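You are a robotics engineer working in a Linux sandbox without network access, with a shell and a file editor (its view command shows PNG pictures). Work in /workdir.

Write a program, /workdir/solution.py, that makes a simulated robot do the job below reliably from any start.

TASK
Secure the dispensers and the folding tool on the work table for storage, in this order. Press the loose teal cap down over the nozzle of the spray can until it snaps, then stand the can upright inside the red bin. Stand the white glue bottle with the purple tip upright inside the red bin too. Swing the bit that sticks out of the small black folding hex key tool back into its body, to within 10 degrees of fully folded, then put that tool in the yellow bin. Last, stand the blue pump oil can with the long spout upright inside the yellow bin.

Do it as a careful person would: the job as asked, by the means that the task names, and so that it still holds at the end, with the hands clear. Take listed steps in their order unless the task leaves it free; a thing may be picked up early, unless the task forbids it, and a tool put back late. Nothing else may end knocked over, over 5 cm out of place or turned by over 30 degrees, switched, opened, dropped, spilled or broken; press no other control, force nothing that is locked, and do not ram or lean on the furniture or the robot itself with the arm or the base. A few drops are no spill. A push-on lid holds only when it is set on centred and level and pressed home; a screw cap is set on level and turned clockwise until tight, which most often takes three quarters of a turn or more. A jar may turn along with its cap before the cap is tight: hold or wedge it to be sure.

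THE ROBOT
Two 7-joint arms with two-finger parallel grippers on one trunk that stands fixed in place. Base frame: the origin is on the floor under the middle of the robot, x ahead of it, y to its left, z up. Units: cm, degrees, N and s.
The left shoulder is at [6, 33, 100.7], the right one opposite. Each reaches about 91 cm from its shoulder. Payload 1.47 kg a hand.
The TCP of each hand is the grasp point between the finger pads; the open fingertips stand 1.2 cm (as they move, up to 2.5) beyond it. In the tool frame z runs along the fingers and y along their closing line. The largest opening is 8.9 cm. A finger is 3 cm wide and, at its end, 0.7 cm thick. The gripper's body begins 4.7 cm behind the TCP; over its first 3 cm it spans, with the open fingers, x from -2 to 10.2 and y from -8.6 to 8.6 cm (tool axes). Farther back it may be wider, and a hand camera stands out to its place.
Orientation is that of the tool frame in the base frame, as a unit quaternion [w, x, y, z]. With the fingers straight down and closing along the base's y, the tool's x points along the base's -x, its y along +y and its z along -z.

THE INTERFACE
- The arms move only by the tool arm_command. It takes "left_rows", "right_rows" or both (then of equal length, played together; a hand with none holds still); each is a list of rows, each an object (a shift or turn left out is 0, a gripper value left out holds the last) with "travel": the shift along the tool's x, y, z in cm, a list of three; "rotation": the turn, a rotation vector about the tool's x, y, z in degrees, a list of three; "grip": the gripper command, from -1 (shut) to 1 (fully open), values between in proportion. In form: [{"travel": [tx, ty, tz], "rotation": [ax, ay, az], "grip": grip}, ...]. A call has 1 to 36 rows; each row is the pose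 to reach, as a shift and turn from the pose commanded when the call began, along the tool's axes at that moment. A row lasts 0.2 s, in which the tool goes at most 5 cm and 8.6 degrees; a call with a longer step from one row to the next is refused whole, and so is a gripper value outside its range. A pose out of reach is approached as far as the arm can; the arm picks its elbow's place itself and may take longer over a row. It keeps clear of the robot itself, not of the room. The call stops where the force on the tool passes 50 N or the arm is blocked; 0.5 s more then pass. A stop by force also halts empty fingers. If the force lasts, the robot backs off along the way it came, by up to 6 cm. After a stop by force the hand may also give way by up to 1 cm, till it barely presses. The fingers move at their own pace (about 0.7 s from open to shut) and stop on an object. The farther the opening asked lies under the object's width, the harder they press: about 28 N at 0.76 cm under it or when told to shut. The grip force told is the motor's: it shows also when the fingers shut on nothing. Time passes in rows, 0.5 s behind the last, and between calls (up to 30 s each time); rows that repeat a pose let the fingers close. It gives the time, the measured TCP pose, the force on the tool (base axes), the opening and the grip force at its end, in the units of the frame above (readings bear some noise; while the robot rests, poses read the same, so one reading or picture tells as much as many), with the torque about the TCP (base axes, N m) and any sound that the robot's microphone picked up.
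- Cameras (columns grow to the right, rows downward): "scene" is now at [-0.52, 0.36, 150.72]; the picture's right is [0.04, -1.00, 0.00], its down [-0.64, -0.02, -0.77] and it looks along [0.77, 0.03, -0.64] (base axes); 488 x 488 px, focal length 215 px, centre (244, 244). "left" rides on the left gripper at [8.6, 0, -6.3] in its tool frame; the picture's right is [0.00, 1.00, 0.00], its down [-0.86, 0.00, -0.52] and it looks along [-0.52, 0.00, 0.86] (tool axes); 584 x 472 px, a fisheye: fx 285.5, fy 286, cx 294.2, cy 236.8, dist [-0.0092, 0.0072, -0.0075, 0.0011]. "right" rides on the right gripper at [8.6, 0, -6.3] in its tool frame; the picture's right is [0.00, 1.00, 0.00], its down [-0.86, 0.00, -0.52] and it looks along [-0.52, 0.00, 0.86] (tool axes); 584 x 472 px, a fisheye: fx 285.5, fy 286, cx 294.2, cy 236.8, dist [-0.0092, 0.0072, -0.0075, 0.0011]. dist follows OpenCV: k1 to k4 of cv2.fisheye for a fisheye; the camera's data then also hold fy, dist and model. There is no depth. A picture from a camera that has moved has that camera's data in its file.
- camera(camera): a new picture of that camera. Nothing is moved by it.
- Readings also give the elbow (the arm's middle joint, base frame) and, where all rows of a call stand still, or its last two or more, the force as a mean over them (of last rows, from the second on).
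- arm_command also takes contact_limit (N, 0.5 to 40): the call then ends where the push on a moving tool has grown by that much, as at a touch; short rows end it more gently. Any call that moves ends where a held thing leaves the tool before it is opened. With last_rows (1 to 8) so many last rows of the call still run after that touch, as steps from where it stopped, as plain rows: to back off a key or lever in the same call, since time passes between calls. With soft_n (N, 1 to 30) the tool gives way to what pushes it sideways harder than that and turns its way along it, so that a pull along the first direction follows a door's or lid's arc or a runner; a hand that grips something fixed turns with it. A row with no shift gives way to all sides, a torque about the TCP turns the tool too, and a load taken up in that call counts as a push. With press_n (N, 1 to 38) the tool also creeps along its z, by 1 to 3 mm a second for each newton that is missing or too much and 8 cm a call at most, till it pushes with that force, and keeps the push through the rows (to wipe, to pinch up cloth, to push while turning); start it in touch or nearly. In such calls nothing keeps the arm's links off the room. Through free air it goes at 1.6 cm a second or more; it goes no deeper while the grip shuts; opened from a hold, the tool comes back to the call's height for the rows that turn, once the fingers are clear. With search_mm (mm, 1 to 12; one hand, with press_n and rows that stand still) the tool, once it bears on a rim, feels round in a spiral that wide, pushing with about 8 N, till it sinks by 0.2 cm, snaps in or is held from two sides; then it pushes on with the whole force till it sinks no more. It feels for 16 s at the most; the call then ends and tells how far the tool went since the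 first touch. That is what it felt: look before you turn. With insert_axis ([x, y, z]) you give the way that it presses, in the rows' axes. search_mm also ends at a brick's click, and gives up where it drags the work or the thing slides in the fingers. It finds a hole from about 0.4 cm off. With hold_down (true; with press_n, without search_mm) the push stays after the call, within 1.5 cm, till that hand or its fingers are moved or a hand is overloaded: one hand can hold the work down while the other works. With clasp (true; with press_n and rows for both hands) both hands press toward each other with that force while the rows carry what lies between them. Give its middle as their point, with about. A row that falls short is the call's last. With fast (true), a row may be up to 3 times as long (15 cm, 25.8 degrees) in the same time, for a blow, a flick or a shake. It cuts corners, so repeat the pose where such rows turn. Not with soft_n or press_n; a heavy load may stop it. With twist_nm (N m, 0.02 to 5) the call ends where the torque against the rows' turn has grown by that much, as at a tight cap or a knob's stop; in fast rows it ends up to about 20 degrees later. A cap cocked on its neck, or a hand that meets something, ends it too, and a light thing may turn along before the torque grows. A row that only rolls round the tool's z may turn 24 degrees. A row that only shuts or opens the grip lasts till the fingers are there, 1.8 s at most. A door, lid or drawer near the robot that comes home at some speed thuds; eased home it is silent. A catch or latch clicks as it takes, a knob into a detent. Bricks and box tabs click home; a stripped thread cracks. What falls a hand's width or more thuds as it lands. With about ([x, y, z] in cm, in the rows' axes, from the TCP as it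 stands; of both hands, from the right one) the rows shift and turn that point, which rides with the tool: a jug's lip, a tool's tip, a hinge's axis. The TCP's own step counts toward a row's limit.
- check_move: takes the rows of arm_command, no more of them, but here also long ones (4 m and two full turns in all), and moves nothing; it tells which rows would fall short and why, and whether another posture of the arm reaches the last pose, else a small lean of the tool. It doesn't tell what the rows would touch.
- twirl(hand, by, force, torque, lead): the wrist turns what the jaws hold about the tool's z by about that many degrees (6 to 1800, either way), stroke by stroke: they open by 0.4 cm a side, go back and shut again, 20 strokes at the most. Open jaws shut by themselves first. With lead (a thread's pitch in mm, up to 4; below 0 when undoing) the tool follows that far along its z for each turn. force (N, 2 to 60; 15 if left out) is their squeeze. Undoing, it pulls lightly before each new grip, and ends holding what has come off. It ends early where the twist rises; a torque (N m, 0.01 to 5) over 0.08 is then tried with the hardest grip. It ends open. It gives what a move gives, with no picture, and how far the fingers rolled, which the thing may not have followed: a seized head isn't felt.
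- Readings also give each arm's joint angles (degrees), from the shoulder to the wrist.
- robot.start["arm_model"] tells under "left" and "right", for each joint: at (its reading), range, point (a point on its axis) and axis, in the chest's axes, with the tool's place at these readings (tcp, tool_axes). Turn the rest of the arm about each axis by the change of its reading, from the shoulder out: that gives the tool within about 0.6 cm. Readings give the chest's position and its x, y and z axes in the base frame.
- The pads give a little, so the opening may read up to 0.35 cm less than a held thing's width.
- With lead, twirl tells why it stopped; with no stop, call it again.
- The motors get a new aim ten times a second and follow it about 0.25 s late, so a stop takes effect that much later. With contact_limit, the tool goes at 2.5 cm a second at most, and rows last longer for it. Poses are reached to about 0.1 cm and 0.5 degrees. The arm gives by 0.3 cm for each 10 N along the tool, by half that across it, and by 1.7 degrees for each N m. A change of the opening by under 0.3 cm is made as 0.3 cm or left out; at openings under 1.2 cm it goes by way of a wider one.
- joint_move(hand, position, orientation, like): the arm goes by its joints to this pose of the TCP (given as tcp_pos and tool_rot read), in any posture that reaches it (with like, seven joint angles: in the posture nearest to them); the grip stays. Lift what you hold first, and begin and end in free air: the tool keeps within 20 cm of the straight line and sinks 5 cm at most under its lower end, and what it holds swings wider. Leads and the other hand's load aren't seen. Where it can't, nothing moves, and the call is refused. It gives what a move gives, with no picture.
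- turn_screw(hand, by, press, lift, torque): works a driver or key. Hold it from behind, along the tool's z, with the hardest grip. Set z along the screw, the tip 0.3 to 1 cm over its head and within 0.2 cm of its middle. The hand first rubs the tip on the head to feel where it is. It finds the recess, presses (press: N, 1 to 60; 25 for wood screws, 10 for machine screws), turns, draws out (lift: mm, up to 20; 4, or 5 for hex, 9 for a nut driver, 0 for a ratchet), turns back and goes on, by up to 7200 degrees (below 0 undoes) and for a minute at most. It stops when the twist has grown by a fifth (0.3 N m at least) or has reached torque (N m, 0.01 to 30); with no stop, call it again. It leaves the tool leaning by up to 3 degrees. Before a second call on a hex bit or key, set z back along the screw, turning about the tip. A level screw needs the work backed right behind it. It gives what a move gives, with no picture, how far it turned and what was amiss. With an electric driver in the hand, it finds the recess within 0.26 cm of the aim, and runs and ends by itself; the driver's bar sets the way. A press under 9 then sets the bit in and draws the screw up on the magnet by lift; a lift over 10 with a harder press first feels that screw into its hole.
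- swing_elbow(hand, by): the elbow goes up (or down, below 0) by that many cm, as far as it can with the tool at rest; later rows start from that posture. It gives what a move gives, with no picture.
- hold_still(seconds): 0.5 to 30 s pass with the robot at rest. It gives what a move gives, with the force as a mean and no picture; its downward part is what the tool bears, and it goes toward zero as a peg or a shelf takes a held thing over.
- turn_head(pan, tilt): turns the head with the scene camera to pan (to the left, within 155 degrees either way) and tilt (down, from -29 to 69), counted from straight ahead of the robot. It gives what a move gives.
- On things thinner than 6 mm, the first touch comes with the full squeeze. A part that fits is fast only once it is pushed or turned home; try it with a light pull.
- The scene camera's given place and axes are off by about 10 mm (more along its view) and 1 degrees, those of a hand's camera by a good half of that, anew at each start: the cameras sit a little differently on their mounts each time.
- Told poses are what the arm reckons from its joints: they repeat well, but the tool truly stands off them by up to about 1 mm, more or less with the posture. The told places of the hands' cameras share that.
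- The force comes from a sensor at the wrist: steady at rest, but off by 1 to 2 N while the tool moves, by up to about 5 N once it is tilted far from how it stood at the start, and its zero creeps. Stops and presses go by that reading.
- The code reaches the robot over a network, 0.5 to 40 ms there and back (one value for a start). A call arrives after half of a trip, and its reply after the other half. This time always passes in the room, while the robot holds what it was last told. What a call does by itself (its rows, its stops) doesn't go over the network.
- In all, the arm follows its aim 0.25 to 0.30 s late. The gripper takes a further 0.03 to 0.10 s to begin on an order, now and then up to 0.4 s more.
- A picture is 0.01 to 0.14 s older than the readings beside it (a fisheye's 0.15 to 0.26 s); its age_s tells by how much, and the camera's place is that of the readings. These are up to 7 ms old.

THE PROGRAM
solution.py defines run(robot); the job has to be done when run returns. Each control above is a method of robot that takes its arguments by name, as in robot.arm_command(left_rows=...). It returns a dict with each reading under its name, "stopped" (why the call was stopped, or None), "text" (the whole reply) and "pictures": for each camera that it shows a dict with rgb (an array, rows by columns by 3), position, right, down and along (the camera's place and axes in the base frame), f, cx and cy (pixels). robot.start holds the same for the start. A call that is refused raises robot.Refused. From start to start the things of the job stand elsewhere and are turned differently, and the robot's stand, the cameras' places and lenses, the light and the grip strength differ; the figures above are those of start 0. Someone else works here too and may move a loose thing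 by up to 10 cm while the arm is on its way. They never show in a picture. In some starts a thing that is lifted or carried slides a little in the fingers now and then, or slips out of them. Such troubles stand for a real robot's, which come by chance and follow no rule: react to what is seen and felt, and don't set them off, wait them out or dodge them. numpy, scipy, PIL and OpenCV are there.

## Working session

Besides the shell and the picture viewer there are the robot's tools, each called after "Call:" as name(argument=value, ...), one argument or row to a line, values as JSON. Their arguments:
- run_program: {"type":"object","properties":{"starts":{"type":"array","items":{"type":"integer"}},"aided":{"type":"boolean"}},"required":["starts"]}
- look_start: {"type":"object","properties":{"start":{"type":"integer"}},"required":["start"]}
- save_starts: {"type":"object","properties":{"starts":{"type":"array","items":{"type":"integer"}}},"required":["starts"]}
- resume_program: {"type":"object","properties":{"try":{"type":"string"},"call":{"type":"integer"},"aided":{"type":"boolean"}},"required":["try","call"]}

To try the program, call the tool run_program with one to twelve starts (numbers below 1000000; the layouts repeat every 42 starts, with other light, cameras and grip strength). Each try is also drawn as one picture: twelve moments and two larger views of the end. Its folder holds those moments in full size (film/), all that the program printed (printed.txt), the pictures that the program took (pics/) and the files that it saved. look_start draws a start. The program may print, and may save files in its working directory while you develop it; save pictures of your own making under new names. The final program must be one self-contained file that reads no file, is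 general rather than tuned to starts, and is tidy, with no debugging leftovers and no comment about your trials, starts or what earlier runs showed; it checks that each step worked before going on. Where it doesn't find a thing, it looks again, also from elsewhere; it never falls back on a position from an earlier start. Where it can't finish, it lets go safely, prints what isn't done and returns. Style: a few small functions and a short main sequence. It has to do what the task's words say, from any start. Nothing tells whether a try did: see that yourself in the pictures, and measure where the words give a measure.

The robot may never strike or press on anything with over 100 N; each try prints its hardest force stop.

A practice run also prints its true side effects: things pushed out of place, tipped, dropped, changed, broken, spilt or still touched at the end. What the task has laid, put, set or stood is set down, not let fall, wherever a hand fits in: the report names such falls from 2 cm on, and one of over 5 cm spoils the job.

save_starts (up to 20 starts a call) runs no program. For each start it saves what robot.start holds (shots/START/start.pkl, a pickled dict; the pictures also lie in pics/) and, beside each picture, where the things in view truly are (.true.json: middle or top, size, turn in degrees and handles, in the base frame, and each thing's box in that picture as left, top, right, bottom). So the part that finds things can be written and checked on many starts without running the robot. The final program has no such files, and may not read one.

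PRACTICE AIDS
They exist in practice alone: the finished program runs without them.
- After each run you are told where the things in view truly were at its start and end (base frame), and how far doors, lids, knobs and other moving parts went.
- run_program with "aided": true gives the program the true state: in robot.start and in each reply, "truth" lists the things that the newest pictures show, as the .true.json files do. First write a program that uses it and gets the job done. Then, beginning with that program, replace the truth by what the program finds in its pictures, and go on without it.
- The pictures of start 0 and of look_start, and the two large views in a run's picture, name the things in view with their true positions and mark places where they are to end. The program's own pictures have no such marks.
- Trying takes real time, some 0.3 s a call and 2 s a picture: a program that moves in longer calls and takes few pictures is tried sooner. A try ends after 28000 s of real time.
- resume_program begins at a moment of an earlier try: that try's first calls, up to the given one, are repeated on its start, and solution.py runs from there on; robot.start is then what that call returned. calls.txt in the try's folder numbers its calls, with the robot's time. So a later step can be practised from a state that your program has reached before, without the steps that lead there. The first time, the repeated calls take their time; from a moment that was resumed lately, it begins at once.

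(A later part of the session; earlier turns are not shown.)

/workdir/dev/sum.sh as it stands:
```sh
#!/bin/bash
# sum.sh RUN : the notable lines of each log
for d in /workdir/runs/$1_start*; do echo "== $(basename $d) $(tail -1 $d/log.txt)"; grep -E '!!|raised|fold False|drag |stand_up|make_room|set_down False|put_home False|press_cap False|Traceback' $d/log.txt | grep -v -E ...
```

Call:
run_program(
  starts=[182,149,150,151,152,153,154,155,156,157],
  aided=true,
)

```text
start 182: the program ran to its end; ended at 419 s after 270 calls; force stops 0; side effects: none; picture: runs/052_start182/film.png
truly, at the start (base frame, cm): contact cleaner can middle [66.9, 20.7, 79.6], turned -5.0 degrees; parts bin top [61.2, -8.8, 71.9], turned 117.0 degrees; glue bottle middle [60.5, -27.3, 80.2], turned -165.0 degrees; folding hex key tool middle [72.3, 10.4, 72.6], turned 10.0 degrees; parts bin middle [65.9, 43.9, 77.7], turned 16.0 degrees; oil can middle [78.6, -57.7, 80.8], turned 66.0 degrees; parts bin middle [61.2, -8.8, 77.7], turned 117.0 degrees; spare nozzle wheel middle [56.2, -15.3, 72.4], turned 117.0 degrees
truly, at the end (base frame, cm): contact cleaner can middle [66.7, -6.1, 80.0], turned -3.0 degrees; parts bin top [61.2, -8.8, 71.9], turned 117.0 degrees; glue bottle middle [59.6, -9.8, 80.6], turned 161.0 degrees; fold-out cross-head bit middle [67.2, 38.7, 73.1], turned to 0.2 degrees (shut 0.0, open 180.0); folding hex key tool middle [68.0, 39.7, 73.0], turned 151.0 degrees; parts bin middle [65.9, 43.9, 77.7], turned 16.0 degrees; oil can middle [62.5, 43.9, 81.2], turned 70.0 degrees; parts bin top [65.9, 43.9, 71.9], turned 16.0 degrees; grey fan plug middle [55.0, -72.5, 93.0], turned -180.0 degrees
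truly, parts that move: fold-out cross-head bit turns from 0 (shut) to 180 (open) degrees: 178 at the start, -0 to 178 on the way, 0.2 at the end; five millimetre hex key turns from 0 (shut) to 180 (open) degrees: 0 at the start, 0 to 0.1 on the way, 0.1 at the end; six millimetre hex key turns from 0 (shut) to 180 (open) degrees: 0 at the start, 0 to 0.1 on the way, 0.1 at the end; four millimetre hex key turns from 0 (shut) to 180 (open) degrees: 0 at the start, 0 to 0.1 on the way, 0.1 at the end; two millimetre hex key turns from 0 (shut) to 180 (open) degrees: 0 at the start, 0 to 0.1 on the way, 0.1 at the end; fan rotor turns from 0 (shut) to 360 (open) degrees: -0 at the start, -0 to -0 on the way, -0 at the end; hand vacuum switch turns from -11 (shut) to 11 (open) degrees: -11 at the start, -11 to -11 on the way, -11 at the end; three millimetre hex key turns from 0 (shut) to 180 (open) degrees: 0 at the start, 0 to 0.1 on the way, 0.1 at the end

start 149: the program ran to its end; ended at 436 s after 280 calls; force stops 0; side effects: none; picture: runs/052_start149/film.png
truly, at the start (base frame, cm): contact cleaner can middle [58.4, 10.5, 79.6], turned -67.0 degrees; glue bottle middle [53.7, -32.2, 80.2], turned 112.0 degrees; folding hex key tool middle [68.9, 13.1, 72.6], turned 41.0 degrees; parts bin middle [58.8, 42.0, 77.7], turned 91.0 degrees; oil can middle [79.2, -42.0, 80.8], turned 9.0 degrees; parts bin top [58.8, 42.0, 71.9], turned 91.0 degrees; lid middle [57.0, 23.0, 73.8], turned 90.0 degrees
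truly, at the end (base frame, cm): contact cleaner can middle [65.8, -5.1, 80.0], turned -72.0 degrees; parts bin top [67.1, -11.5, 71.9], turned 174.0 degrees; glue bottle middle [67.0, -13.3, 80.6], turned 85.0 degrees; fold-out cross-head bit middle [63.0, 43.0, 73.1], turned to 0.1 degrees (shut 0.0, open 180.0); folding hex key tool middle [63.2, 44.3, 73.0], turned -179.0 degrees; parts bin middle [58.8, 42.0, 77.7], turned 91.0 degrees; oil can middle [52.0, 43.5, 81.2], turned -34.0 degrees; parts bin top [58.8, 42.0, 71.9], turned 91.0 degrees; grey fan plug middle [55.0, -72.5, 93.0], turned -180.0 degrees
truly, parts that move: fold-out cross-head bit turns from 0 (shut) to 180 (open) degrees: 178 at the start, -0 to 178 on the way, 0.1 at the end; five millimetre hex key turns from 0 (shut) to 180 (open) degrees: 0 at the start, 0 to 0.1 on the way, 0.1 at the end; six millimetre hex key turns from 0 (shut) to 180 (open) degrees: 0 at the start, 0 to 0.1 on the way, 0.1 at the end; four millimetre hex key turns from 0 (shut) to 180 (open) degrees: 0 at the start, 0 to 0.1 on the way, 0.1 at the end; three millimetre hex key turns from 0 (shut) to 180 (open) degrees: 0 at the start, 0 to 0.1 on the way, 0.1 at the end; fan rotor turns from 0 (shut) to 360 (open) degrees: -0 at the start, -0 to -0 on the way, -0 at the end; hand vacuum switch turns from -11 (shut) to 11 (open) degrees: -11 at the start, -11 to -11 on the way, -11 at the end; two millimetre hex key turns from 0 (shut) to 180 (open) degrees: 0 at the start, 0 to 0.1 on the way, 0.1 at the end

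start 150: the program ran to its end; ended at 491 s after 307 calls; force stops 0; side effects: none; picture: runs/052_start150/film.png
truly, at the start (base frame, cm): contact cleaner can middle [54.6, 1.8, 79.6], turned 89.0 degrees; glue bottle middle [66.2, -35.0, 80.2], turned -174.0 degrees; folding hex key tool middle [70.9, 12.5, 72.6], turned -30.0 degrees; parts bin middle [63.1, 36.5, 77.7], turned 100.0 degrees; oil can middle [54.2, -42.8, 80.8], turned 101.0 degrees; parts bin top [63.1, 36.5, 71.9], turned 100.0 degrees
truly, at the end (base frame, cm): contact cleaner can middle [63.1, -11.8, 80.0], turned 98.0 degrees; parts bin top [64.4, -18.0, 71.9], turned -170.0 degrees; glue bottle middle [64.7, -19.4, 80.6], turned -124.0 degrees; fold-out cross-head bit middle [67.5, 38.0, 73.1], turned to 0.1 degrees (shut 0.0, open 180.0); folding hex key tool middle [67.4, 39.3, 73.0], turned -169.0 degrees; parts bin middle [63.1, 36.5, 77.7], turned 100.0 degrees; oil can middle [57.4, 33.4, 81.2], turned 59.0 degrees; parts bin top [63.1, 36.5, 71.9], turned 100.0 degrees; grey fan plug middle [55.0, -77.5, 93.0], turned -180.0 degrees
truly, parts that move: fold-out cross-head bit turns from 0 (shut) to 180 (open) degrees: 178 at the start, -0 to 178.1 on the way, 0.1 at the end; six millimetre hex key turns from 0 (shut) to 180 (open) degrees: 0 at the start, 0 to 5.8 on the way, 5.8 at the end; five millimetre hex key turns from 0 (shut) to 180 (open) degrees: 0 at the start, 0 to 6.1 on the way, 6.1 at the end; four millimetre hex key turns from 0 (shut) to 180 (open) degrees: 0 at the start, 0 to 6.8 on the way, 6.8 at the end; hand vacuum switch turns from -11 (shut) to 11 (open) degrees: -11 at the start, -11 to -11 on the way, -11 at the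 end; fan rotor turns from 0 (shut) to 360 (open) degrees: -0 at the start, -0 to -0 on the way, -0 at the end; three millimetre hex key turns from 0 (shut) to 180 (open) degrees: 0 at the start, 0 to 6.7 on the way, 6.7 at the end; two millimetre hex key turns from 0 (shut) to 180 (open) degrees: 0 at the start, 0 to 7.2 on the way, 7.2 at the end

start 151: the program ran to its end; ended at 530 s after 333 calls; force stops 0; side effects: none; picture: runs/052_start151/film.png
truly, at the start (base frame, cm): contact cleaner can middle [55.4, 3.1, 79.6], turned -104.0 degrees; glue bottle middle [67.7, -33.5, 80.2], turned 131.0 degrees; folding hex key tool middle [68.1, 7.4, 72.6], turned -107.0 degrees; parts bin middle [59.6, 36.5, 77.7], turned -15.0 degrees; oil can middle [72.3, -52.1, 80.8], turned -34.0 degrees; parts bin top [59.6, 36.5, 71.9], turned -15.0 degrees; lid middle [57.0, 18.0, 73.8], turned 90.0 degrees; parts bin middle [67.9, -14.7, 77.7], turned -178.0 degrees; spare nozzle wheel middle [71.6, -22.1, 72.4], turned -178.0 degrees
truly, at the end (base frame, cm): contact cleaner can middle [65.8, -8.5, 80.0], turned -107.0 degrees; parts bin top [67.9, -14.7, 71.9], turned -178.0 degrees; glue bottle middle [67.1, -17.2, 80.6], turned 120.0 degrees; fold-out cross-head bit middle [61.5, 30.9, 73.1], turned to 0.2 degrees (shut 0.0, open 180.0); folding hex key tool middle [60.3, 31.4, 73.0], turned -105.0 degrees; parts bin middle [59.6, 36.5, 77.7], turned -15.0 degrees; oil can middle [58.0, 38.3, 81.2], turned 27.0 degrees; parts bin top [59.6, 36.5, 71.9], turned -15.0 degrees; grey fan plug middle [55.0, -77.5, 93.0], turned -180.0 degrees
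truly, parts that move: fold-out cross-head bit turns from 0 (shut) to 180 (open) degrees: 178 at the start, -0 to 178 on the way, 0.2 at the end; five millimetre hex key turns from 0 (shut) to 180 (open) degrees: 0 at the start, 0 to 0.1 on the way, 0.1 at the end; six millimetre hex key turns from 0 (shut) to 180 (open) degrees: 0 at the start, 0 to 0.1 on the way, 0 at the end; four millimetre hex key turns from 0 (shut) to 180 (open) degrees: 0 at the start, 0 to 0.2 on the way, 0.2 at the end; two millimetre hex key turns from 0 (shut) to 180 (open) degrees: 0 at the start, 0 to 0.2 on the way, 0.2 at the end; hand vacuum switch turns from -11 (shut) to 11 (open) degrees: -11 at the start, -11 to -11 on the way, -11 at the end; fan rotor turns from 0 (shut) to 360 (open) degrees: -0 at the start, -0 to -0 on the way, -0 at the end; three millimetre hex key turns from 0 (shut) to 180 (open) degrees: 0 at the start, 0 to 0.2 on the way, 0.2 at the end

start 152: the program ran to its end; ended at 433 s after 278 calls; force stops 0; side effects: none; picture: runs/052_start152/film.png
truly, at the start (base frame, cm): contact cleaner can middle [58.1, 6.9, 79.6], turned -97.0 degrees; glue bottle middle [57.9, -21.0, 80.2], turned 86.0 degrees; folding hex key tool middle [77.2, 19.0, 72.6], turned -3.0 degrees; parts bin middle [67.6, 45.0, 77.7], turned 96.0 degrees; oil can middle [85.7, -44.3, 80.8], turned 142.0 degrees; parts bin top [67.6, 45.0, 71.9], turned 96.0 degrees; lid middle [62.0, 28.0, 73.8], turned 90.0 degrees
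truly, at the end (base frame, cm): contact cleaner can middle [71.7, -9.9, 80.0], turned -93.0 degrees; parts bin top [72.1, -3.5, 71.9], turned -4.0 degrees; glue bottle middle [72.3, -1.3, 80.6], turned -18.0 degrees; fold-out cross-head bit middle [71.9, 46.1, 73.1], turned to 0.1 degrees (shut 0.0, open 180.0); folding hex key tool middle [71.9, 47.5, 73.0], turned -173.0 degrees; parts bin middle [67.6, 45.0, 77.7], turned 96.0 degrees; oil can middle [66.3, 46.4, 81.2], turned -137.0 degrees; parts bin top [67.6, 45.0, 71.9], turned 96.0 degrees; grey fan plug middle [60.0, -67.5, 93.0], turned 180.0 degrees
truly, parts that move: fold-out cross-head bit turns from 0 (shut) to 180 (open) degrees: 178 at the start, -0 to 178 on the way, 0.1 at the end; four millimetre hex key turns from 0 (shut) to 180 (open) degrees: 0 at the start, 0 to 0.1 on the way, 0.1 at the end; five millimetre hex key turns from 0 (shut) to 180 (open) degrees: 0 at the start, 0 to 0.1 on the way, 0.1 at the end; six millimetre hex key turns from 0 (shut) to 180 (open) degrees: 0 at the start, 0 to 0.1 on the way, 0.1 at the end; three millimetre hex key turns from 0 (shut) to 180 (open) degrees: 0 at the start, 0 to 0.1 on the way, 0.1 at the end; two millimetre hex key turns from 0 (shut) to 180 (open) degrees: 0 at the start, 0 to 0.1 on the way, 0.1 at the end; hand vacuum switch turns from -11 (shut) to 11 (open) degrees: -11 at the start, -11 to -11 on the way, -11 at the end; dust cup release button slides from 0 (shut) to 3 (open) mm: -0 at the start, -0 to -0 on the way, -0 at the end

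start 153: the program ran to its end; ended at 430 s after 280 calls; force stops 0; side effects: none; picture: runs/052_start153/film.png
truly, at the start (base frame, cm): contact cleaner can middle [32.1, 14.0, 79.6], turned 50.0 degrees; parts bin top [35.2, -5.7, 71.9], turned -68.0 degrees; glue bottle middle [47.6, -23.0, 80.2], turned -1.0 degrees; fold-out cross-head bit middle [37.4, 23.2, 72.5], turned to 178.0 degrees (shut 0.0, open 180.0); folding hex key tool middle [42.6, 22.3, 72.6], turned 83.0 degrees; parts bin middle [36.7, 46.6, 77.7], turned -17.0 degrees; oil can middle [38.5, -51.8, 80.8], turned -17.0 degrees; parts bin top [36.7, 46.6, 71.9], turned -17.0 degrees; parts bin middle [35.2, -5.7, 77.7], turned -68.0 degrees; spare nozzle wheel middle [43.6, -4.5, 72.4], turned -68.0 degrees; spare nozzle wheel middle [40.9, 0.3, 72.4], turned -68.0 degrees; lid middle [32.0, 28.0, 73.8], turned 90.0 degrees; hand vacuum cord middle [57.6, -7.5, 72.1]; hand vacuum switch middle [76.1, -10.0, 86.4], turned to -11.0 degrees (shut -11.0, open 11.0); three millimetre hex key middle [40.6, 23.5, 72.6], turned to 0.0 degrees (shut 0.0, open 180.0); six millimetre hex key middle [44.7, 22.6, 72.7], turned to 0.0 degrees (shut 0.0, open 180.0)
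truly, at the end (base frame, cm): contact cleaner can middle [29.2, -8.2, 80.0], turned 46.0 degrees; parts bin top [35.2, -5.7, 71.9], turned -68.0 degrees; glue bottle middle [36.6, -5.0, 80.6], turned 7.0 degrees; fold-out cross-head bit middle [34.7, 42.2, 73.1], turned to 0.3 degrees (shut 0.0, open 180.0); folding hex key tool middle [33.4, 42.8, 73.0], turned -108.0 degrees; parts bin middle [36.7, 46.6, 77.7], turned -17.0 degrees; oil can middle [36.5, 53.3, 81.2], turned -59.0 degrees; parts bin top [36.7, 46.6, 71.9], turned -17.0 degrees; grey fan plug middle [30.0, -67.5, 93.0], turned 180.0 degrees; two millimetre hex key middle [35.7, 43.0, 73.1], turned to 0.1 degrees (shut 0.0, open 180.0); three millimetre hex key middle [35.2, 41.2, 73.1], turned to 0.1 degrees (shut 0.0, open 180.0); five millimetre hex key middle [31.5, 43.7, 73.0], turned to 0.1 degrees (shut 0.0, open 180.0); six millimetre hex key middle [31.3, 42.8, 73.0], turned to 0.1 degrees (shut 0.0, open 180.0); fan cord middle [50.8, -54.3, 74.9]; lid middle [29.2, -8.2, 87.2], turned 47.0 degrees
truly, parts that move: fold-out cross-head bit turns from 0 (shut) to 180 (open) degrees: 178 at the start, -0 to 178 on the way, 0.3 at the end; hand vacuum switch turns from -11 (shut) to 11 (open) degrees: -11 at the start, -11 to -11 on the way, -11 at the end; three millimetre hex key turns from 0 (shut) to 180 (open) degrees: 0 at the start, 0 to 0.1 on the way, 0.1 at the end; six millimetre hex key turns from 0 (shut) to 180 (open) degrees: 0 at the start, 0 to 0.1 on the way, 0.1 at the end; five millimetre hex key turns from 0 (shut) to 180 (open) degrees: 0 at the start, 0 to 0.1 on the way, 0.1 at the end; dust cup release button slides from 0 (shut) to 3 (open) mm: -0 at the start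, -0 to -0 on the way, -0 at the end; fan rotor turns from 0 (shut) to 360 (open) degrees: -0 at the start, -0 to -0 on the way, -0 at the end; two millimetre hex key turns from 0 (shut) to 180 (open) degrees: 0 at the start, 0 to 0.1 on the way, 0.1 at the end

start 154: the program ran to its end; ended at 498 s after 326 calls; force stops 0; side effects: none; picture: runs/052_start154/film.png
truly, at the start (base frame, cm): contact cleaner can middle [50.3, 19.5, 79.6], turned -10.0 degrees; parts bin top [55.8, 0.3, 71.9], turned 124.0 degrees; glue bottle middle [63.3, -23.6, 80.2], turned -89.0 degrees; folding hex key tool middle [61.9, 22.3, 72.6], turned 13.0 degrees; parts bin middle [54.1, 49.1, 77.7], turned 3.0 degrees; oil can middle [56.0, -35.8, 80.8], turned -13.0 degrees; parts bin top [54.1, 49.1, 71.9], turned 3.0 degrees; parts bin middle [55.8, 0.3, 77.7], turned 124.0 degrees; spare nozzle wheel middle [47.9, -2.6, 72.4], turned 124.0 degrees; spare nozzle wheel middle [51.5, -6.8, 72.4], turned 124.0 degrees
truly, at the end (base frame, cm): contact cleaner can middle [61.0, 3.7, 80.0], turned -18.0 degrees; glue bottle middle [53.9, -1.3, 80.6], turned -39.0 degrees; fold-out cross-head bit middle [54.9, 44.6, 73.1], turned to 0.1 degrees (shut 0.0, open 180.0); folding hex key tool middle [56.2, 44.5, 73.0], turned 93.0 degrees; parts bin middle [54.1, 49.1, 77.7], turned 3.0 degrees; oil can middle [51.9, 50.2, 81.2], turned 44.0 degrees; grey fan plug middle [50.0, -67.5, 93.0], turned 180.0 degrees; four millimetre hex key middle [58.3, 43.6, 73.0], turned to 0.1 degrees (shut 0.0, open 180.0); five millimetre hex key middle [58.3, 44.3, 73.0], turned to 0.1 degrees (shut 0.0, open 180.0); six millimetre hex key middle [58.3, 45.2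, 73.0], turned to 0.1 degrees (shut 0.0, open 180.0)
truly, parts that move: six millimetre hex key turns from 0 (shut) to 180 (open) degrees: 0 at the start, 0 to 0.1 on the way, 0.1 at the end; fold-out cross-head bit turns from 0 (shut) to 180 (open) degrees: 178 at the start, -0 to 178 on the way, 0.1 at the end; four millimetre hex key turns from 0 (shut) to 180 (open) degrees: 0 at the start, 0 to 0.1 on the way, 0.1 at the end; five millimetre hex key turns from 0 (shut) to 180 (open) degrees: 0 at the start, 0 to 0.1 on the way, 0.1 at the end; hand vacuum switch turns from -11 (shut) to 11 (open) degrees: -11 at the start, -11 to -11 on the way, -11 at the end; dust cup release button slides from 0 (shut) to 3 (open) mm: -0 at the start, -0 to -0 on the way, -0 at the end; fan rotor turns from 0 (shut) to 360 (open) degrees: -0 at the start, -0 to -0 on the way, -0 at the end; two millimetre hex key turns from 0 (shut) to 180 (open) degrees: 0 at the start, 0 to 0.1 on the way, 0.1 at the end

start 155: the program ran to its end; ended at 426 s after 279 calls; force stops 0; side effects: none; picture: runs/052_start155/film.png
truly, at the start (base frame, cm): contact cleaner can middle [51.4, 6.9, 79.6], turned 174.0 degrees; parts bin top [55.9, -11.3, 71.9], turned -108.0 degrees; glue bottle middle [68.0, -29.3, 80.2], turned -89.0 degrees; folding hex key tool middle [65.6, 19.3, 72.6], turned 146.0 degrees; parts bin middle [52.3, 45.6, 77.7], turned -12.0 degrees; oil can middle [53.3, -37.6, 80.8], turned 114.0 degrees; parts bin top [52.3, 45.6, 71.9], turned -12.0 degrees; parts bin middle [55.9, -11.3, 77.7], turned -108.0 degrees
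truly, at the end (base frame, cm): contact cleaner can middle [49.9, -9.4, 80.0], turned 176.0 degrees; glue bottle middle [58.2, -12.2, 80.6], turned -91.0 degrees; fold-out cross-head bit middle [51.2, 39.8, 73.1], turned to 0.1 degrees (shut 0.0, open 180.0); folding hex key tool middle [50.7, 41.0, 73.0], turned -147.0 degrees; parts bin middle [52.3, 45.6, 77.7], turned -12.0 degrees; oil can middle [55.8, 45.9, 81.2], turned 114.0 degrees; parts bin top [52.3, 45.6, 71.9], turned -12.0 degrees; grey fan plug middle [50.0, -72.5, 93.0], turned 180.0 degrees; six millimetre hex key middle [49.0, 42.5, 73.0], turned to 0.1 degrees (shut 0.0, open 180.0); five millimetre hex key middle [49.8, 43.0, 73.0], turned to 0.1 degrees (shut 0.0, open 180.0); four millimetre hex key middle [50.3, 43.3, 73.0], turned to 0.1 degrees (shut 0.0, open 180.0); lid middle [49.9, -9.4, 87.2], turned 92.0 degrees
truly, parts that move: fold-out cross-head bit turns from 0 (shut) to 180 (open) degrees: 178 at the start, -0 to 178 on the way, 0.1 at the end; six millimetre hex key turns from 0 (shut) to 180 (open) degrees: 0 at the start, 0 to 0.1 on the way, 0.1 at the end; five millimetre hex key turns from 0 (shut) to 180 (open) degrees: 0 at the start, 0 to 0.1 on the way, 0.1 at the end; fan rotor turns from 0 (shut) to 360 (open) degrees: -0 at the start, -0 to -0 on the way, -0 at the end; hand vacuum switch turns from -11 (shut) to 11 (open) degrees: -11 at the start, -11 to -11 on the way, -11 at the end; three millimetre hex key turns from 0 (shut) to 180 (open) degrees: 0 at the start, 0 to 0.1 on the way, 0.1 at the end; two millimetre hex key turns from 0 (shut) to 180 (open) degrees: 0 at the start, 0 to 0.1 on the way, 0.1 at the end; four millimetre hex key turns from 0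 (shut) to 180 (open) degrees: 0 at the start, 0 to 0.1 on the way, 0.1 at the end

start 156: the program ran to its end; ended at 476 s after 309 calls; force stops 0; side effects: none; picture: runs/052_start156/film.png
truly, at the start (base frame, cm): contact cleaner can middle [43.3, 27.3, 79.6], turned 119.0 degrees; parts bin top [35.9, -3.7, 71.9], turned 118.0 degrees; glue bottle middle [37.5, -21.2, 80.2], turned 141.0 degrees; fold-out cross-head bit middle [34.6, 15.1, 72.5], turned to 178.0 degrees (shut 0.0, open 180.0); folding hex key tool middle [39.7, 16.6, 72.6], turned 109.0 degrees; parts bin middle [36.2, 51.3, 77.7], turned -99.0 degrees; oil can middle [56.4, -52.1, 80.9], turned 1.0 degrees; parts bin top [36.2, 51.3, 71.9], turned -99.0 degrees; parts bin middle [35.9, -3.7, 77.7], turned 118.0 degrees; hand vacuum cord middle [57.6, -7.5, 72.1]; silver hand vacuum middle [68.4, -9.3, 79.7], turned 85.0 degrees; lid middle [32.0, 28.0, 73.8], turned 90.0 degrees; fan speed knob middle [82.0, -24.4, 97.5], turned to 0.0 degrees (shut 0.0, open 100.0); spare nozzle wheel middle [31.0, -10.4, 72.4], turned 118.0 degrees; five millimetre hex key middle [41.8, 17.0, 72.7], turned to 0.0 degrees (shut 0.0, open 180.0); two millimetre hex key middle [38.0, 15.1, 72.6], turned to 0.0 degrees (shut 0.0, open 180.0)
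truly, at the end (base frame, cm): contact cleaner can middle [41.5, -0.8, 80.0], turned 118.0 degrees; glue bottle middle [34.8, -6.7, 80.6], turned 117.0 degrees; fold-out cross-head bit middle [32.0, 51.5, 73.1], turned to 0.1 degrees (shut 0.0, open 180.0); folding hex key tool middle [31.7, 50.2, 73.0], turned -8.0 degrees; parts bin middle [36.2, 51.3, 77.7], turned -99.0 degrees; oil can middle [37.5, 52.8, 81.2], turned -45.0 degrees; parts bin top [36.2, 51.3, 71.9], turned -99.0 degrees; grey fan plug middle [30.0, -67.5, 93.0], turned 180.0 degrees; six millimetre hex key middle [32.0, 48.0, 73.0], turned to 0.1 degrees (shut 0.0, open 180.0); five millimetre hex key middle [31.1, 48.1, 73.0], turned to 0.1 degrees (shut 0.0, open 180.0); four millimetre hex key middle [30.4, 48.2, 73.0], turned to 0.1 degrees (shut 0.0, open 180.0); fan cord middle [50.7, -54.3, 74.9]
truly, parts that move: fold-out cross-head bit turns from 0 (shut) to 180 (open) degrees: 178 at the start, -0 to 178 on the way, 0.1 at the end; fan speed knob turns from 0 (shut) to 100 (open) degrees: 0 at the start, 0 to 0 on the way, 0 at the end; five millimetre hex key turns from 0 (shut) to 180 (open) degrees: 0 at the start, 0 to 0.1 on the way, 0.1 at the end; two millimetre hex key turns from 0 (shut) to 180 (open) degrees: 0 at the start, 0 to 0.1 on the way, 0.1 at the end; six millimetre hex key turns from 0 (shut) to 180 (open) degrees: 0 at the start, 0 to 0.1 on the way, 0.1 at the end; three millimetre hex key turns from 0 (shut) to 180 (open) degrees: 0 at the start, 0 to 0.1 on the way, 0.1 at the end; hand vacuum switch turns from -11 (shut) to 11 (open) degrees: -11 at the start, -11 to -11 on the way, -11 at the end; fan rotor turns from 0 (shut) to 360 (open) degrees: -0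 at the start, -0 to -0 on the way, -0 at the end

start 157: the program ran to its end; ended at 430 s after 271 calls; force stops 0; side effects: none; picture: runs/052_start157/film.png
truly, at the start (base frame, cm): contact cleaner can middle [71.1, 21.3, 79.6], turned -36.0 degrees; parts bin top [61.2, -12.2, 71.9], turned -74.0 degrees; glue bottle middle [52.2, -45.3, 80.2], turned -87.0 degrees; folding hex key tool middle [69.0, 12.6, 72.6], turned -83.0 degrees; parts bin middle [63.1, 41.9, 77.7], turned -67.0 degrees; oil can middle [73.6, -48.6, 80.8], turned -57.0 degrees; parts bin top [63.1, 41.9, 71.9], turned -67.0 degrees; lid middle [57.0, 23.0, 73.8], turned 90.0 degrees; parts bin middle [61.2, -12.2, 77.7], turned -74.0 degrees
truly, at the end (base frame, cm): contact cleaner can middle [54.6, -12.0, 80.0], turned -34.0 degrees; parts bin top [61.2, -12.2, 71.9], turned -74.0 degrees; glue bottle middle [63.5, -11.6, 80.6], turned -72.0 degrees; folding hex key tool middle [58.1, 41.9, 73.0], turned -156.0 degrees; parts bin middle [63.1, 41.9, 77.7], turned -67.0 degrees; oil can middle [63.5, 44.0, 81.2], turned -12.0 degrees; parts bin top [63.1, 41.9, 71.9], turned -67.0 degrees; grey fan plug middle [55.0, -72.5, 93.0], turned -180.0 degrees; lid middle [54.6, -12.0, 87.2], turned 92.0 degrees; six millimetre hex key middle [56.7, 43.6, 73.0], turned to 0.1 degrees (shut 0.0, open 180.0); five millimetre hex key middle [57.6, 43.9, 73.0], turned to 0.1 degrees (shut 0.0, open 180.0)
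truly, parts that move: fold-out cross-head bit turns from 0 (shut) to 180 (open) degrees: 178 at the start, -0 to 178 on the way, 0.1 at the end; six millimetre hex key turns from 0 (shut) to 180 (open) degrees: 0 at the start, 0 to 0.1 on the way, 0.1 at the end; five millimetre hex key turns from 0 (shut) to 180 (open) degrees: 0 at the start, 0 to 0.1 on the way, 0.1 at the end; four millimetre hex key turns from 0 (shut) to 180 (open) degrees: 0 at the start, 0 to 0.1 on the way, 0.1 at the end; two millimetre hex key turns from 0 (shut) to 180 (open) degrees: 0 at the start, 0 to 0.1 on the way, 0.1 at the end; fan rotor turns from 0 (shut) to 360 (open) degrees: -0 at the start, -0 to -0 on the way, -0 at the end; hand vacuum switch turns from -11 (shut) to 11 (open) degrees: -11 at the start, -11 to -11 on the way, -11 at the end; three millimetre hex key turns from 0 (shut) to 180 (open) degrees: 0 at the start, 0 to 0.1 on the way, 0.1 at the end
```

```bash
cd /workdir; dev/sum.sh 052 | cut -c1-170 | head -90; cat runs/052_start*/printed.txt | head
```

```text
== 052_start149 [280 436s] real 886
== 052_start150 [307 490s] real 1025
[189 278s]   !! arm_command stopped in row 4 (left hand): the held thing left the tool;  
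[192 282s] fold raised Lost('the tool is not in the fingers')
== 052_start151 [333 530s] real 1109
[193 294s] put_home False (1s)
[221 337s] grab raised Lost('the tool is not where it was seen')
== 052_start152 [278 433s] real 882
== 052_start153 [280 430s] real 907
== 052_start154 [326 498s] real 977
[183 259s]   !! refused joint_move it found no way there; nothing moved
[192 292s] put_home False (1s)
[285 432s]   !! arm_command stopped in row 3 (left hand): the held thing left the tool;  
== 052_start155 [279 426s] real 837
== 052_start156 [309 476s] real 905
[203 299s] put_home False (0s)
== 052_start157 [271 430s] real 838
== 052_start182 [270 419s] real 874
```

```bash
cd /workdir && cat src/b_view.py
```

```text
# ---------------------------------------------------------------- pictures

class View:
    """A picture of a hand's fisheye camera, with its colour masks."""

    def __init__(self, picture, mount, opening, load=None):
        self.picture = picture
        self.focal = np.array([picture['f'], picture['fy']])
        self.centre = np.array([picture['cx'], picture['cy']])
        axes = np.column_stack([picture[key] for key in ('right', 'down', 'along')])
        self.told = shift(*picture['position'])
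        self.told[:3, :3] = Rotation.from_matrix(axes).as_matrix()
        self.remount(mount)
        self.rgb = cv2.GaussianBlur(picture['rgb'].astype(np.float32) / 255, (0, 0), .7)
        self.seen = self.unhidden(opening, load)
        self.masks = self.colours()

    def remount(self, mount):
        """Correct the told camera pose by the mount's error (a shift and a turn)."""
        self.pose = self.told @ shift(*mount[:3]) @ turn(*mount[3:])
        self.origin = self.pose[:3, 3]

    def bend(self, angle):
        return angle * np.polyval([*self.picture['dist'][::-1], 1], angle ** 2)

    def lens(self, local):
        radius = np.hypot(local[..., 0], local[..., 1]) + 1e-9
        angle = np.minimum(np.arctan2(radius, local[..., 2]), 1.5)
        return local[..., :2] * (self.bend(angle) / radius)[..., None] * self.focal + self.centre - .5

    def project(self, points):
        return self.lens((points - self.origin) @ self.pose[:3, :3])

    def rays(self, pixels):
        flat = (pixels + .5 - self.centre) / self.focal
        radius = np.linalg.norm(flat, axis=-1, keepdims=True) + 1e-9
        angles = np.linspace(0, 1.5, 600)
        angle = np.interp(radius, self.bend(angles), angles)
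        return np.concatenate([flat / radius * np.sin(angle), np.cos(angle)], -1) @ self.pose[:3, :3].T

    def unhidden(self, opening, load):
        """Where the picture shows neither the lens's rim nor the hand or the points of its load."""
        rows, columns = self.rgb.shape[:2]
        seen = np.zeros((rows, columns), np.uint8)
        cv2.circle(seen, tuple(int(c) for c in self.centre), 290, 255, -1)
        seen[int(.87 * rows):] = 0
        camera = shift(8.65, 0, -6.3) @ turn(y=-31.2) @ turn(z=90)
        for part in [*hand_parts(opening)[:6], *([] if load is None else [load])]:
            pixels = self.lens(place(np.linalg.inv(camera), part)).astype(np.int32)
            cv2.fillConvexPoly(seen, cv2.convexHull(pixels), 0)
        return cv2.erode(seen, np.ones((19, 29), np.uint8))

    def colours(self):
        hue, saturation, value = cv2.split(cv2.cvtColor(self.rgb, cv2.COLOR_RGB2HSV))
        hue = (hue + 40) % 360 - 40
        warm = hue[(hue > 7) & (hue < 27) & (saturation > .33) & (self.seen > 0)]
        hue -= (hue < 60) * np.clip(np.median(np.r_[warm, WOOD_HUE]) - WOOD_HUE, 0, 4)
        masks = {name: (hue > low) & (hue <= high) & (saturation > least) & (value > .06)
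                 for name, (low, high, least) in HUES.items()}
        level, depth = (np.median(x[masks['wood']]) if masks['wood'].any() else .5 for x in (value, saturation))
        masks['rich wood'] = masks['wood'] & (saturation > .67 * depth)     # the floor is a duller brown
        in_bin, tint, light = (cv2.medianBlur(np.uint8(255 * x), 91) / 255
                               for x in (masks['yellow'], saturation, value))
        tinted = (in_bin > 0) & ((value < .58 * light) | (saturation < .72 * tint))
        masks['grey'] = (saturation < .33) | (value < .3 * level) | tinted
        masks['dark'] = (saturation < .42) & (value < .7 * level) | tinted & (value < light)
        masks['pale'] = (saturation < .72 * depth) & (value > .6 * level)
        masks['tin'] = masks['pale'] | masks['teal']
        return {name: mask * self.seen for name, mask in masks.items()}


def sample(image, pixels):
    """The values, from 0 to 1, of a picture or a mask at a 2-D array of pixels."""
    pixels = pixels.astype(np.float32)
    values = cv2.remap(image, pixels[..., 0], pixels[..., 1], cv2.INTER_LINEAR)
    return values / np.float32(255 if image.dtype == np.uint8 else 1)


def share(views, colour, points):
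    """For a 2-D array of points: in what share of the views each has this colour."""
    hits, seen = 0, .2
    for view in views:
        pixels = view.project(points)
        hits = hits + sample(view.masks[colour], pixels)
        seen = seen + sample(view.seen, pixels)
    return hits / seen


def matches(views):
    """Pairs of views with the pixels that show the same spots."""
    sift = cv2.SIFT_create(2500, contrastThreshold=.015, enable_precise_upscale=True)
    features = []
    for view in views:
        grey = cv2.createCLAHE(3, (6, 6)).apply(cv2.cvtColor(view.picture['rgb'], cv2.COLOR_RGB2GRAY))
        keys, marks = sift.detectAndCompute(grey, view.seen)
        features.append((view, np.array([key.pt for key in keys]), marks))
    for (a, at_a, marks_a), (b, at_b, marks_b) in itertools.combinations(features, 2):
        good = [(m.queryIdx, m.trainIdx) for m, n in cv2.BFMatcher().knnMatch(marks_a, marks_b, k=2)
                if m.distance < .75 * n.distance]
        if len(good) > 5:
            i, j = np.transpose(good)
            _, miss, far = triangulate(a, b, at_a[i], at_b[j])
            keep = (abs(miss) < 12) & (far > 12) & (far < 150)
            yield a, b, at_a[i[keep]], at_b[j[keep]]


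def triangulate(a, b, pixels_a, pixels_b):
    """Where rays meet, by how many pixels they miss each other, and how far away."""
    ray_a, ray_b, base = a.rays(pixels_a), b.rays(pixels_b), b.origin - a.origin
    normal = np.cross(ray_a, ray_b)
    square = (normal ** 2).sum(1) + 1e-9
    far_a = (np.cross(base, ray_b) * normal).sum(1) / square
    far_b = (np.cross(base, ray_a) * normal).sum(1) / square
    points = (a.origin + ray_a * far_a[:, None] + b.origin + ray_b * far_b[:, None]) / 2
    miss = normal @ base / np.sqrt(square) / np.hypot(far_a, far_b) * a.focal[0]
    return points, miss, np.minimum(far_a, far_b)


def calibrate(views):
    """The mount's error that makes one camera's views agree, and the spots they then show."""
    pairs = list(matches(views))

    def misses(mount):
        for view in views:
            view.remount(mount)
        return np.concatenate([triangulate(*pair)[1] for pair in pairs] + [mount / 2])

    mount = np.zeros(6)
    for scale in (2, .5):
        mount = least_squares(misses, mount, bounds=(-2.5, 2.5), loss='cauchy', f_scale=scale).x
    agree = abs(misses(mount)[:-6]) < 1
    return mount, np.vstack([triangulate(*pair)[0] for pair in pairs])[agree]


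def table_height(points):
    counts, edges = np.histogram(points[:, 2], np.arange(40, 100, .5))
    height = edges[np.argmax(np.convolve(counts, [1, 1, 1], 'same'))] + .25
    for band in (1, .4):
        height = np.median(points[abs(points[:, 2] - height) < band, 2])
    return height


# ---------------------------------------------------------------- finding things

def stencil(length, width, yaw, cell):
    """Filters that take the mean of a cut's inside and of the rim round it."""
    half = int((np.hypot(length, width) + 2) / cell)
    x, y = np.mgrid[-half:half + 1, -half:half + 1] * cell
    c, s = np.cos(np.radians(yaw)), np.sin(np.radians(yaw))
    along, across = abs(c * x + s * y) - length, abs(c * y - s * x) - width
    out = np.hypot(x, y) - width if length == width else np.maximum(along, across)
    inside, rim = out < 0, (out > .3) & (out < 1.8)
    ends, sides = rim & (along > across), rim & (along <= across)
    return inside / inside.sum(), (ends / ends.sum() + sides / sides.sum()) / 2


def search(name, views, height, area, taken):
    """Upright poses in an area (x from, x to, y from, y to) that suit the views, the best first.

    Much in the room is as pale as the bare can, so a wide search for it gives more of them.
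    """
    cell, solid = (.8, 4) if 'bin' in name else (.4, 0)
    x, y = np.meshgrid(np.arange(*area[:2], cell), np.arange(*area[2:], cell), indexing='ij')
    cuts = [(*(share(views, tint, np.dstack([x, y, 0 * x + height + z])) for tint in (colour, 'wood')), size)
            for colour, z, *size in CUTS[name]]

    def score(yaw, own, table, size):
        inside, rim = stencil(*size, yaw, cell)
        contrast = cv2.filter2D(own, -1, inside - rim, borderType=cv2.BORDER_REPLICATE)
        return contrast + solid * cv2.filter2D(own / 3 - table, -1, inside)

    yaws = np.arange(0, 180 if 'tool' in name or 'bin' in name else 1, 6)
    scores = np.array([sum(score(yaw, *cut) for cut in cuts) for yaw in yaws])
    for pose in taken:
        scores[:, np.hypot(x - pose[0, 3], y - pose[1, 3]) < 4.5] = -np.inf
    least, wide = scores.max() - .5 * abs(scores.max()), name == 'can' and len(views) > 4
    for _ in range(12 if wide else 4):
        k, i, j = np.unravel_index(np.argmax(scores), scores.shape)
        if wide or scores[k, i, j] >= least:
            yield shift(x[i, j], y[i, j], height) @ turn(z=yaws[k])
        alike = abs((yaws - yaws[k] + 90) % 180 - 90) < 45
        scores[alike[:, None, None] & (np.hypot(x - x[i, j], y - y[i, j]) < 5)] = -np.inf


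def blobs(views, colour, radius, height, area):
    """The middles of the blobs of a colour and size over an area, the plainest first."""
    points = np.moveaxis(np.mgrid[area[0]:area[1], area[2]:area[3], height + 1:height + 19], 0, -1)
    own = share(views, colour, points.reshape(len(points), -1, 3)).reshape(points.shape[:3]) ** 3
    scores = gaussian_filter(own, radius / 2) - gaussian_filter(own, radius)
    for _ in range(3):
        middle = points.reshape(-1, 3)[np.argmax(scores)]
        scores[np.linalg.norm(points - middle, axis=3) < 6] = -1
        yield middle


def scatter(points, dice, count=70):
    """Random points just under the surface of a convex part."""
    faces = points[ConvexHull(points).simplices]
    sizes = np.linalg.norm(np.cross(faces[:, 1] - faces[:, 0], faces[:, 2] - faces[:, 0]), axis=1)
    chosen = dice.choice(faces, count, p=sizes / sizes.sum()) * dice.dirichlet([1, 1, 1], count)[..., None]
    return .95 * chosen.sum(1) + .05 * points.mean(0)


def search_fallen(name, views, height, area):
    """Leaning or lying poses in which a thing's parts cover their colours, found by random trials."""
    def score(poses):
        own = [share(views, tint, place(poses, points)).mean(1) for tint, points in parts]
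        lowest = place(poses, foot)[..., 2].min(1)
        bare = share(views, 'wood', place(poses, foot)).mean(1)
        return own[0] + 1.5 * np.sqrt(own).mean(0) - bare / 3 - abs(lowest - height) / 15

    dice, (colour, first), foot = np.random.default_rng(0), OUTLINES[name][0], BULK[name][:48:3]
    parts = [(tint, scatter(points, dice)) for tint, points in OUTLINES[name] + BANDS.get(name, [])]
    for middle in 2 * list(blobs(views, colour, np.ptp(first, axis=0).mean() / 2, height, area)):
        poses, centred = shift(*middle)[None], shift(*-first.mean(0))
        for reach, swing in (.8, 150), (.9, 30), (.7, 15), (.5, 8), (.3, 4), (.2, 2):
            steps = np.tile(np.eye(4), (3000, 1, 1))
            steps[:, :3, 3] = dice.normal(0, reach, (3000, 3))
            steps[:, :3, :3] = Rotation.from_rotvec(dice.normal(0, swing, (3000, 3)), degrees=True).as_matrix()
            poses = dice.choice(poses, 3000) @ steps
            poses = poses[np.argsort(-score(poses @ centred))[:40]]
        yield poses[0] @ centred


def contour(view, pose, points):
    """Evenly spread points of a convex part's outline, in the thing's own frame."""
    local = place(pose, points) - view.origin
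    axes = np.linalg.svd(local.mean(0)[None])[2]
    flat = local @ axes.T
    corners = points[ConvexHull(flat[:, 1:] / flat[:, :1]).vertices]
    corners = np.vstack([corners, corners[:1]])
    run = np.r_[0, np.cumsum(np.linalg.norm(np.diff(corners, axis=0), axis=1))]
    return np.column_stack([np.interp(np.linspace(0, run[-1], 90, endpoint=False), run, column)
                            for column in corners.T])


def outline(view, pose, parts):
    """Points of the outline that convex parts have together, their pixels and their normals there."""
    rims = np.array([contour(view, pose, points) for points in parts])
    pixels = view.project(place(pose, rims))
    normals = (np.roll(pixels, 1, 1) - np.roll(pixels, -1, 1))[..., ::-1] * [1, -1]
    normals /= np.linalg.norm(normals, axis=2, keepdims=True) + 1e-9
    normals *= np.sign(((pixels - pixels.mean(1, keepdims=True)) * normals).sum((1, 2), keepdims=True))
    covered = np.zeros(view.seen.shape, np.uint8)
    for polygon in pixels:
        cv2.fillPoly(covered, [polygon.round().astype(np.int32)], 1)
    outer = sample(covered, pixels + 2.5 * normals) == 0
    return rims[outer], pixels[outer], normals[outer]


def edges(view, pose, colour, parts, window):
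    """Outline points, their normals in the picture and the colour's edge near each of them."""
    rim, pixels, normals = outline(view, pose, [points for tint, points in parts if tint == colour])
    steps = np.arange(-window - 3, window + 3.1, .5)
    lines = pixels[:, None] + steps[:, None] * normals[:, None]
    rgb, mask = sample(view.rgb, lines), sample(view.masks[colour], lines)
    contrast = np.linalg.norm(rgb[:, 8:-4] - rgb[:, 4:-8], axis=2)
    border = np.clip(mask[:, :-12] - mask[:, 12:], 0, 1)
    best = np.argmax(contrast * (border + .1) * np.exp(-.5 * (steps[6:-6] / window) ** 2), axis=1)
    each = np.arange(len(rim))
    seen = sample(view.seen, lines).min(1) > .5
    keep = seen & (border[each, best] > .5)
    return rim[keep], normals[keep], lines[each, best + 6][keep], seen.sum()


def fit(parts, pose, views, free):
    """Move a pose along its free axes (0-2 shifts, 3-5 turns) onto the edges in the views.

    Gives the pose and the share of the visible outline that lies on an edge.
    """
    def moved(values):
        step = np.zeros(6)
        step[list(free)] = values
        return pose @ shift(*step[:3]) @ turn(*step[3:] * 10)

    def misses(values):
        trial = moved(values)
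        return np.concatenate([((view.project(place(trial, rim)) - edge) * normals).sum(1)
                               for view, rim, normals, edge, _ in found] + [values])

    for window in (10, 6, 3, 2):
        found = [(view, *edges(view, pose, colour, parts, window)) for view in views for colour in dict(parts)]
        result = least_squares(misses, np.zeros(len(free)), loss='cauchy', f_scale=window / 3)
        pose = moved(result.x)
    return pose, (abs(result.fun[:-len(free)]) < 2).sum() / (sum(part[-1] for part in found) + 20)


def bit_sign(views, pose):
    """How plainly the views show a thin line where the tool's bit would stick out."""
    x, y = np.mgrid[4.5:6.8:.15, -1.05:.66:.05]
    signs = []
    for view in views:
        pixels = view.project(place(pose, np.dstack([x, y, 0 * x + HINGE[2]])))
        light = np.log(sample(view.rgb, pixels) + .06)
        rise, fall = light[:, 7:-7] - light[:, :-14], light[:, 7:-7] - light[:, 14:]
        ridge = np.linalg.norm(np.minimum(abs(rise), abs(fall)) * (rise * fall > 0), axis=2)
        if sample(view.seen, pixels[:, 7:-7]).min() > .5:
            signs.append(np.median(ridge, 0).max())
    return np.mean(signs or [0])


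def key_sign(views, pose, x):
    """How plainly the views show the stripes of the tool's keys across its top at x."""
    x, y = np.mgrid[x - .55:x + .55:.1, -1.3:1.31:.08]
    tops = [sample(view.rgb, view.project(place(pose, np.dstack([x, y, 0 * x + 1.7])))) for view in views]
    light = np.log(np.mean(tops, 3) + .05).mean(1)
    return np.std(light - gaussian_filter(light, (0, 5)), 1).mean()


def hollow_sign(views, pose):
    """How much less teal the middle of the cap looks than its rim, as it does upside down."""
    rings = place(pose, [lathe((1, 2.3)), lathe((2.9, 4.3))])
    middle, rim = np.mean([sample(view.rgb, view.project(rings)) @ [-1, 1, 0] for view in views], (0, 2))
    return 1 - middle / max(rim, .01)


def front_sign(view, pose, colour):
    """How plainly a view shows a bin's front: its label from outside, its notch from inside."""
    z, y = np.meshgrid([2, 4.6, 9, 11], np.arange(-4.5, 4.6, .5), indexing='ij')
    pixels = view.project(place(pose, np.dstack([0 * y + 11.6, y, z])))
    foot, label, notch, top = sample(view.masks[colour], pixels)
    ahead = (np.linalg.inv(pose) @ view.pose)[0, 3] - 11.6
    signs = foot * notch * (1 - label) if ahead > 0 else label * (1 - notch) * (1 - top)
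    return (signs * sample(view.seen, pixels).min(0)).mean() * min(abs(ahead) / 15, 1)


def facing(name, pose, views):
    """How well the views agree with the way that a thing is turned."""
    if 'tool' in name:
        return bit_sign(views, pose) + key_sign(views, pose, -2.6) + key_sign(views, pose, -1)
    if name == 'oil can':
        return share(views, 'brass', place(pose, np.linspace(SPOUT[:-1], SPOUT[1:], 4))).mean()
    if name == 'glue':
        ends, sides = share(views, 'pale', place(pose, [block((2.7, .7, 9.3)), block((.7, 2.7, 9.3))]))
        return (ends - sides).mean()
    return np.mean([front_sign(view, pose, name.split()[0]) for view in views])


def rolled(name, pose, views):
    """A pose turned about its own axis to where it suits the views best."""
    return max((pose @ turn(z=yaw) for yaw in range(0, 360, 2)), key=lambda trial: facing(name, trial, views))


def recognise(name, views, height, area, taken, expected=None):
    """A thing's pose in the views, and the share of its outline that they show there."""
    def kept(pose):
        return 0 if expected is None else .05 * (angle(pose, expected) < 45) + .1 * (apart(pose, expected) < 2)

    def vacant(pose):
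        return kept(pose) > .09 or all(apart(pose, other) > 3 for other in taken)

    def best(guesses):
        fits = [fit(OUTLINES[name], guess, views, free) for guess in guesses]
        return max(((pose, quality * vacant(pose)) for pose, quality in fits),
                   key=lambda found: found[1] + kept(found[0]))

    free = (0, 1) if name in ROUND else (0, 1, 3, 4, 5) if name == 'oil can' else (0, 1, 5)
    guesses = list(search(name, views, height, area, taken))
    if name in ('oil can', 'glue'):
        guesses = [rolled(name, fit(OUTLINES[name][:1], guesses[0], views, (0, 1))[0], views)]
    pose, quality = best(guesses + [expected] * (expected is not None))
    if 'bin' in name:
        pose, quality = best(pose @ shift(x) @ turn(z=yaw) for x in (0, -2.5, 2.5) for yaw in (0, 180))
    if name not in (*ROUND, 'oil can'):
        pose = max(pose, pose @ turn(z=180), key=lambda p: facing(name, p, views) + kept(p))
    return pose, quality


def recognise_fallen(name, views, height, area):
    """The same for a thing that may lean or lie."""
    if name == 'tool':
        pose, quality = recognise('tool on edge', views, height, area, [])
        return pose @ shift(0, 1.1, 2.05) @ turn(x=90), quality
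    free, fits = range(5 if name in ROUND else 6), []
    for guess in search_fallen(name, views, height, area):
        fits.append(fit(OUTLINES[name], guess, views, free))
        if name == 'oil can':
            guess = rolled(name, fit(OUTLINES[name][:2], guess, views, range(5))[0], views)
        else:
            guess = fits[-1][0]
        fits.append(fit(OUTLINES[name], guess, views, free))
    return max(fits, key=lambda found: found[1])
```

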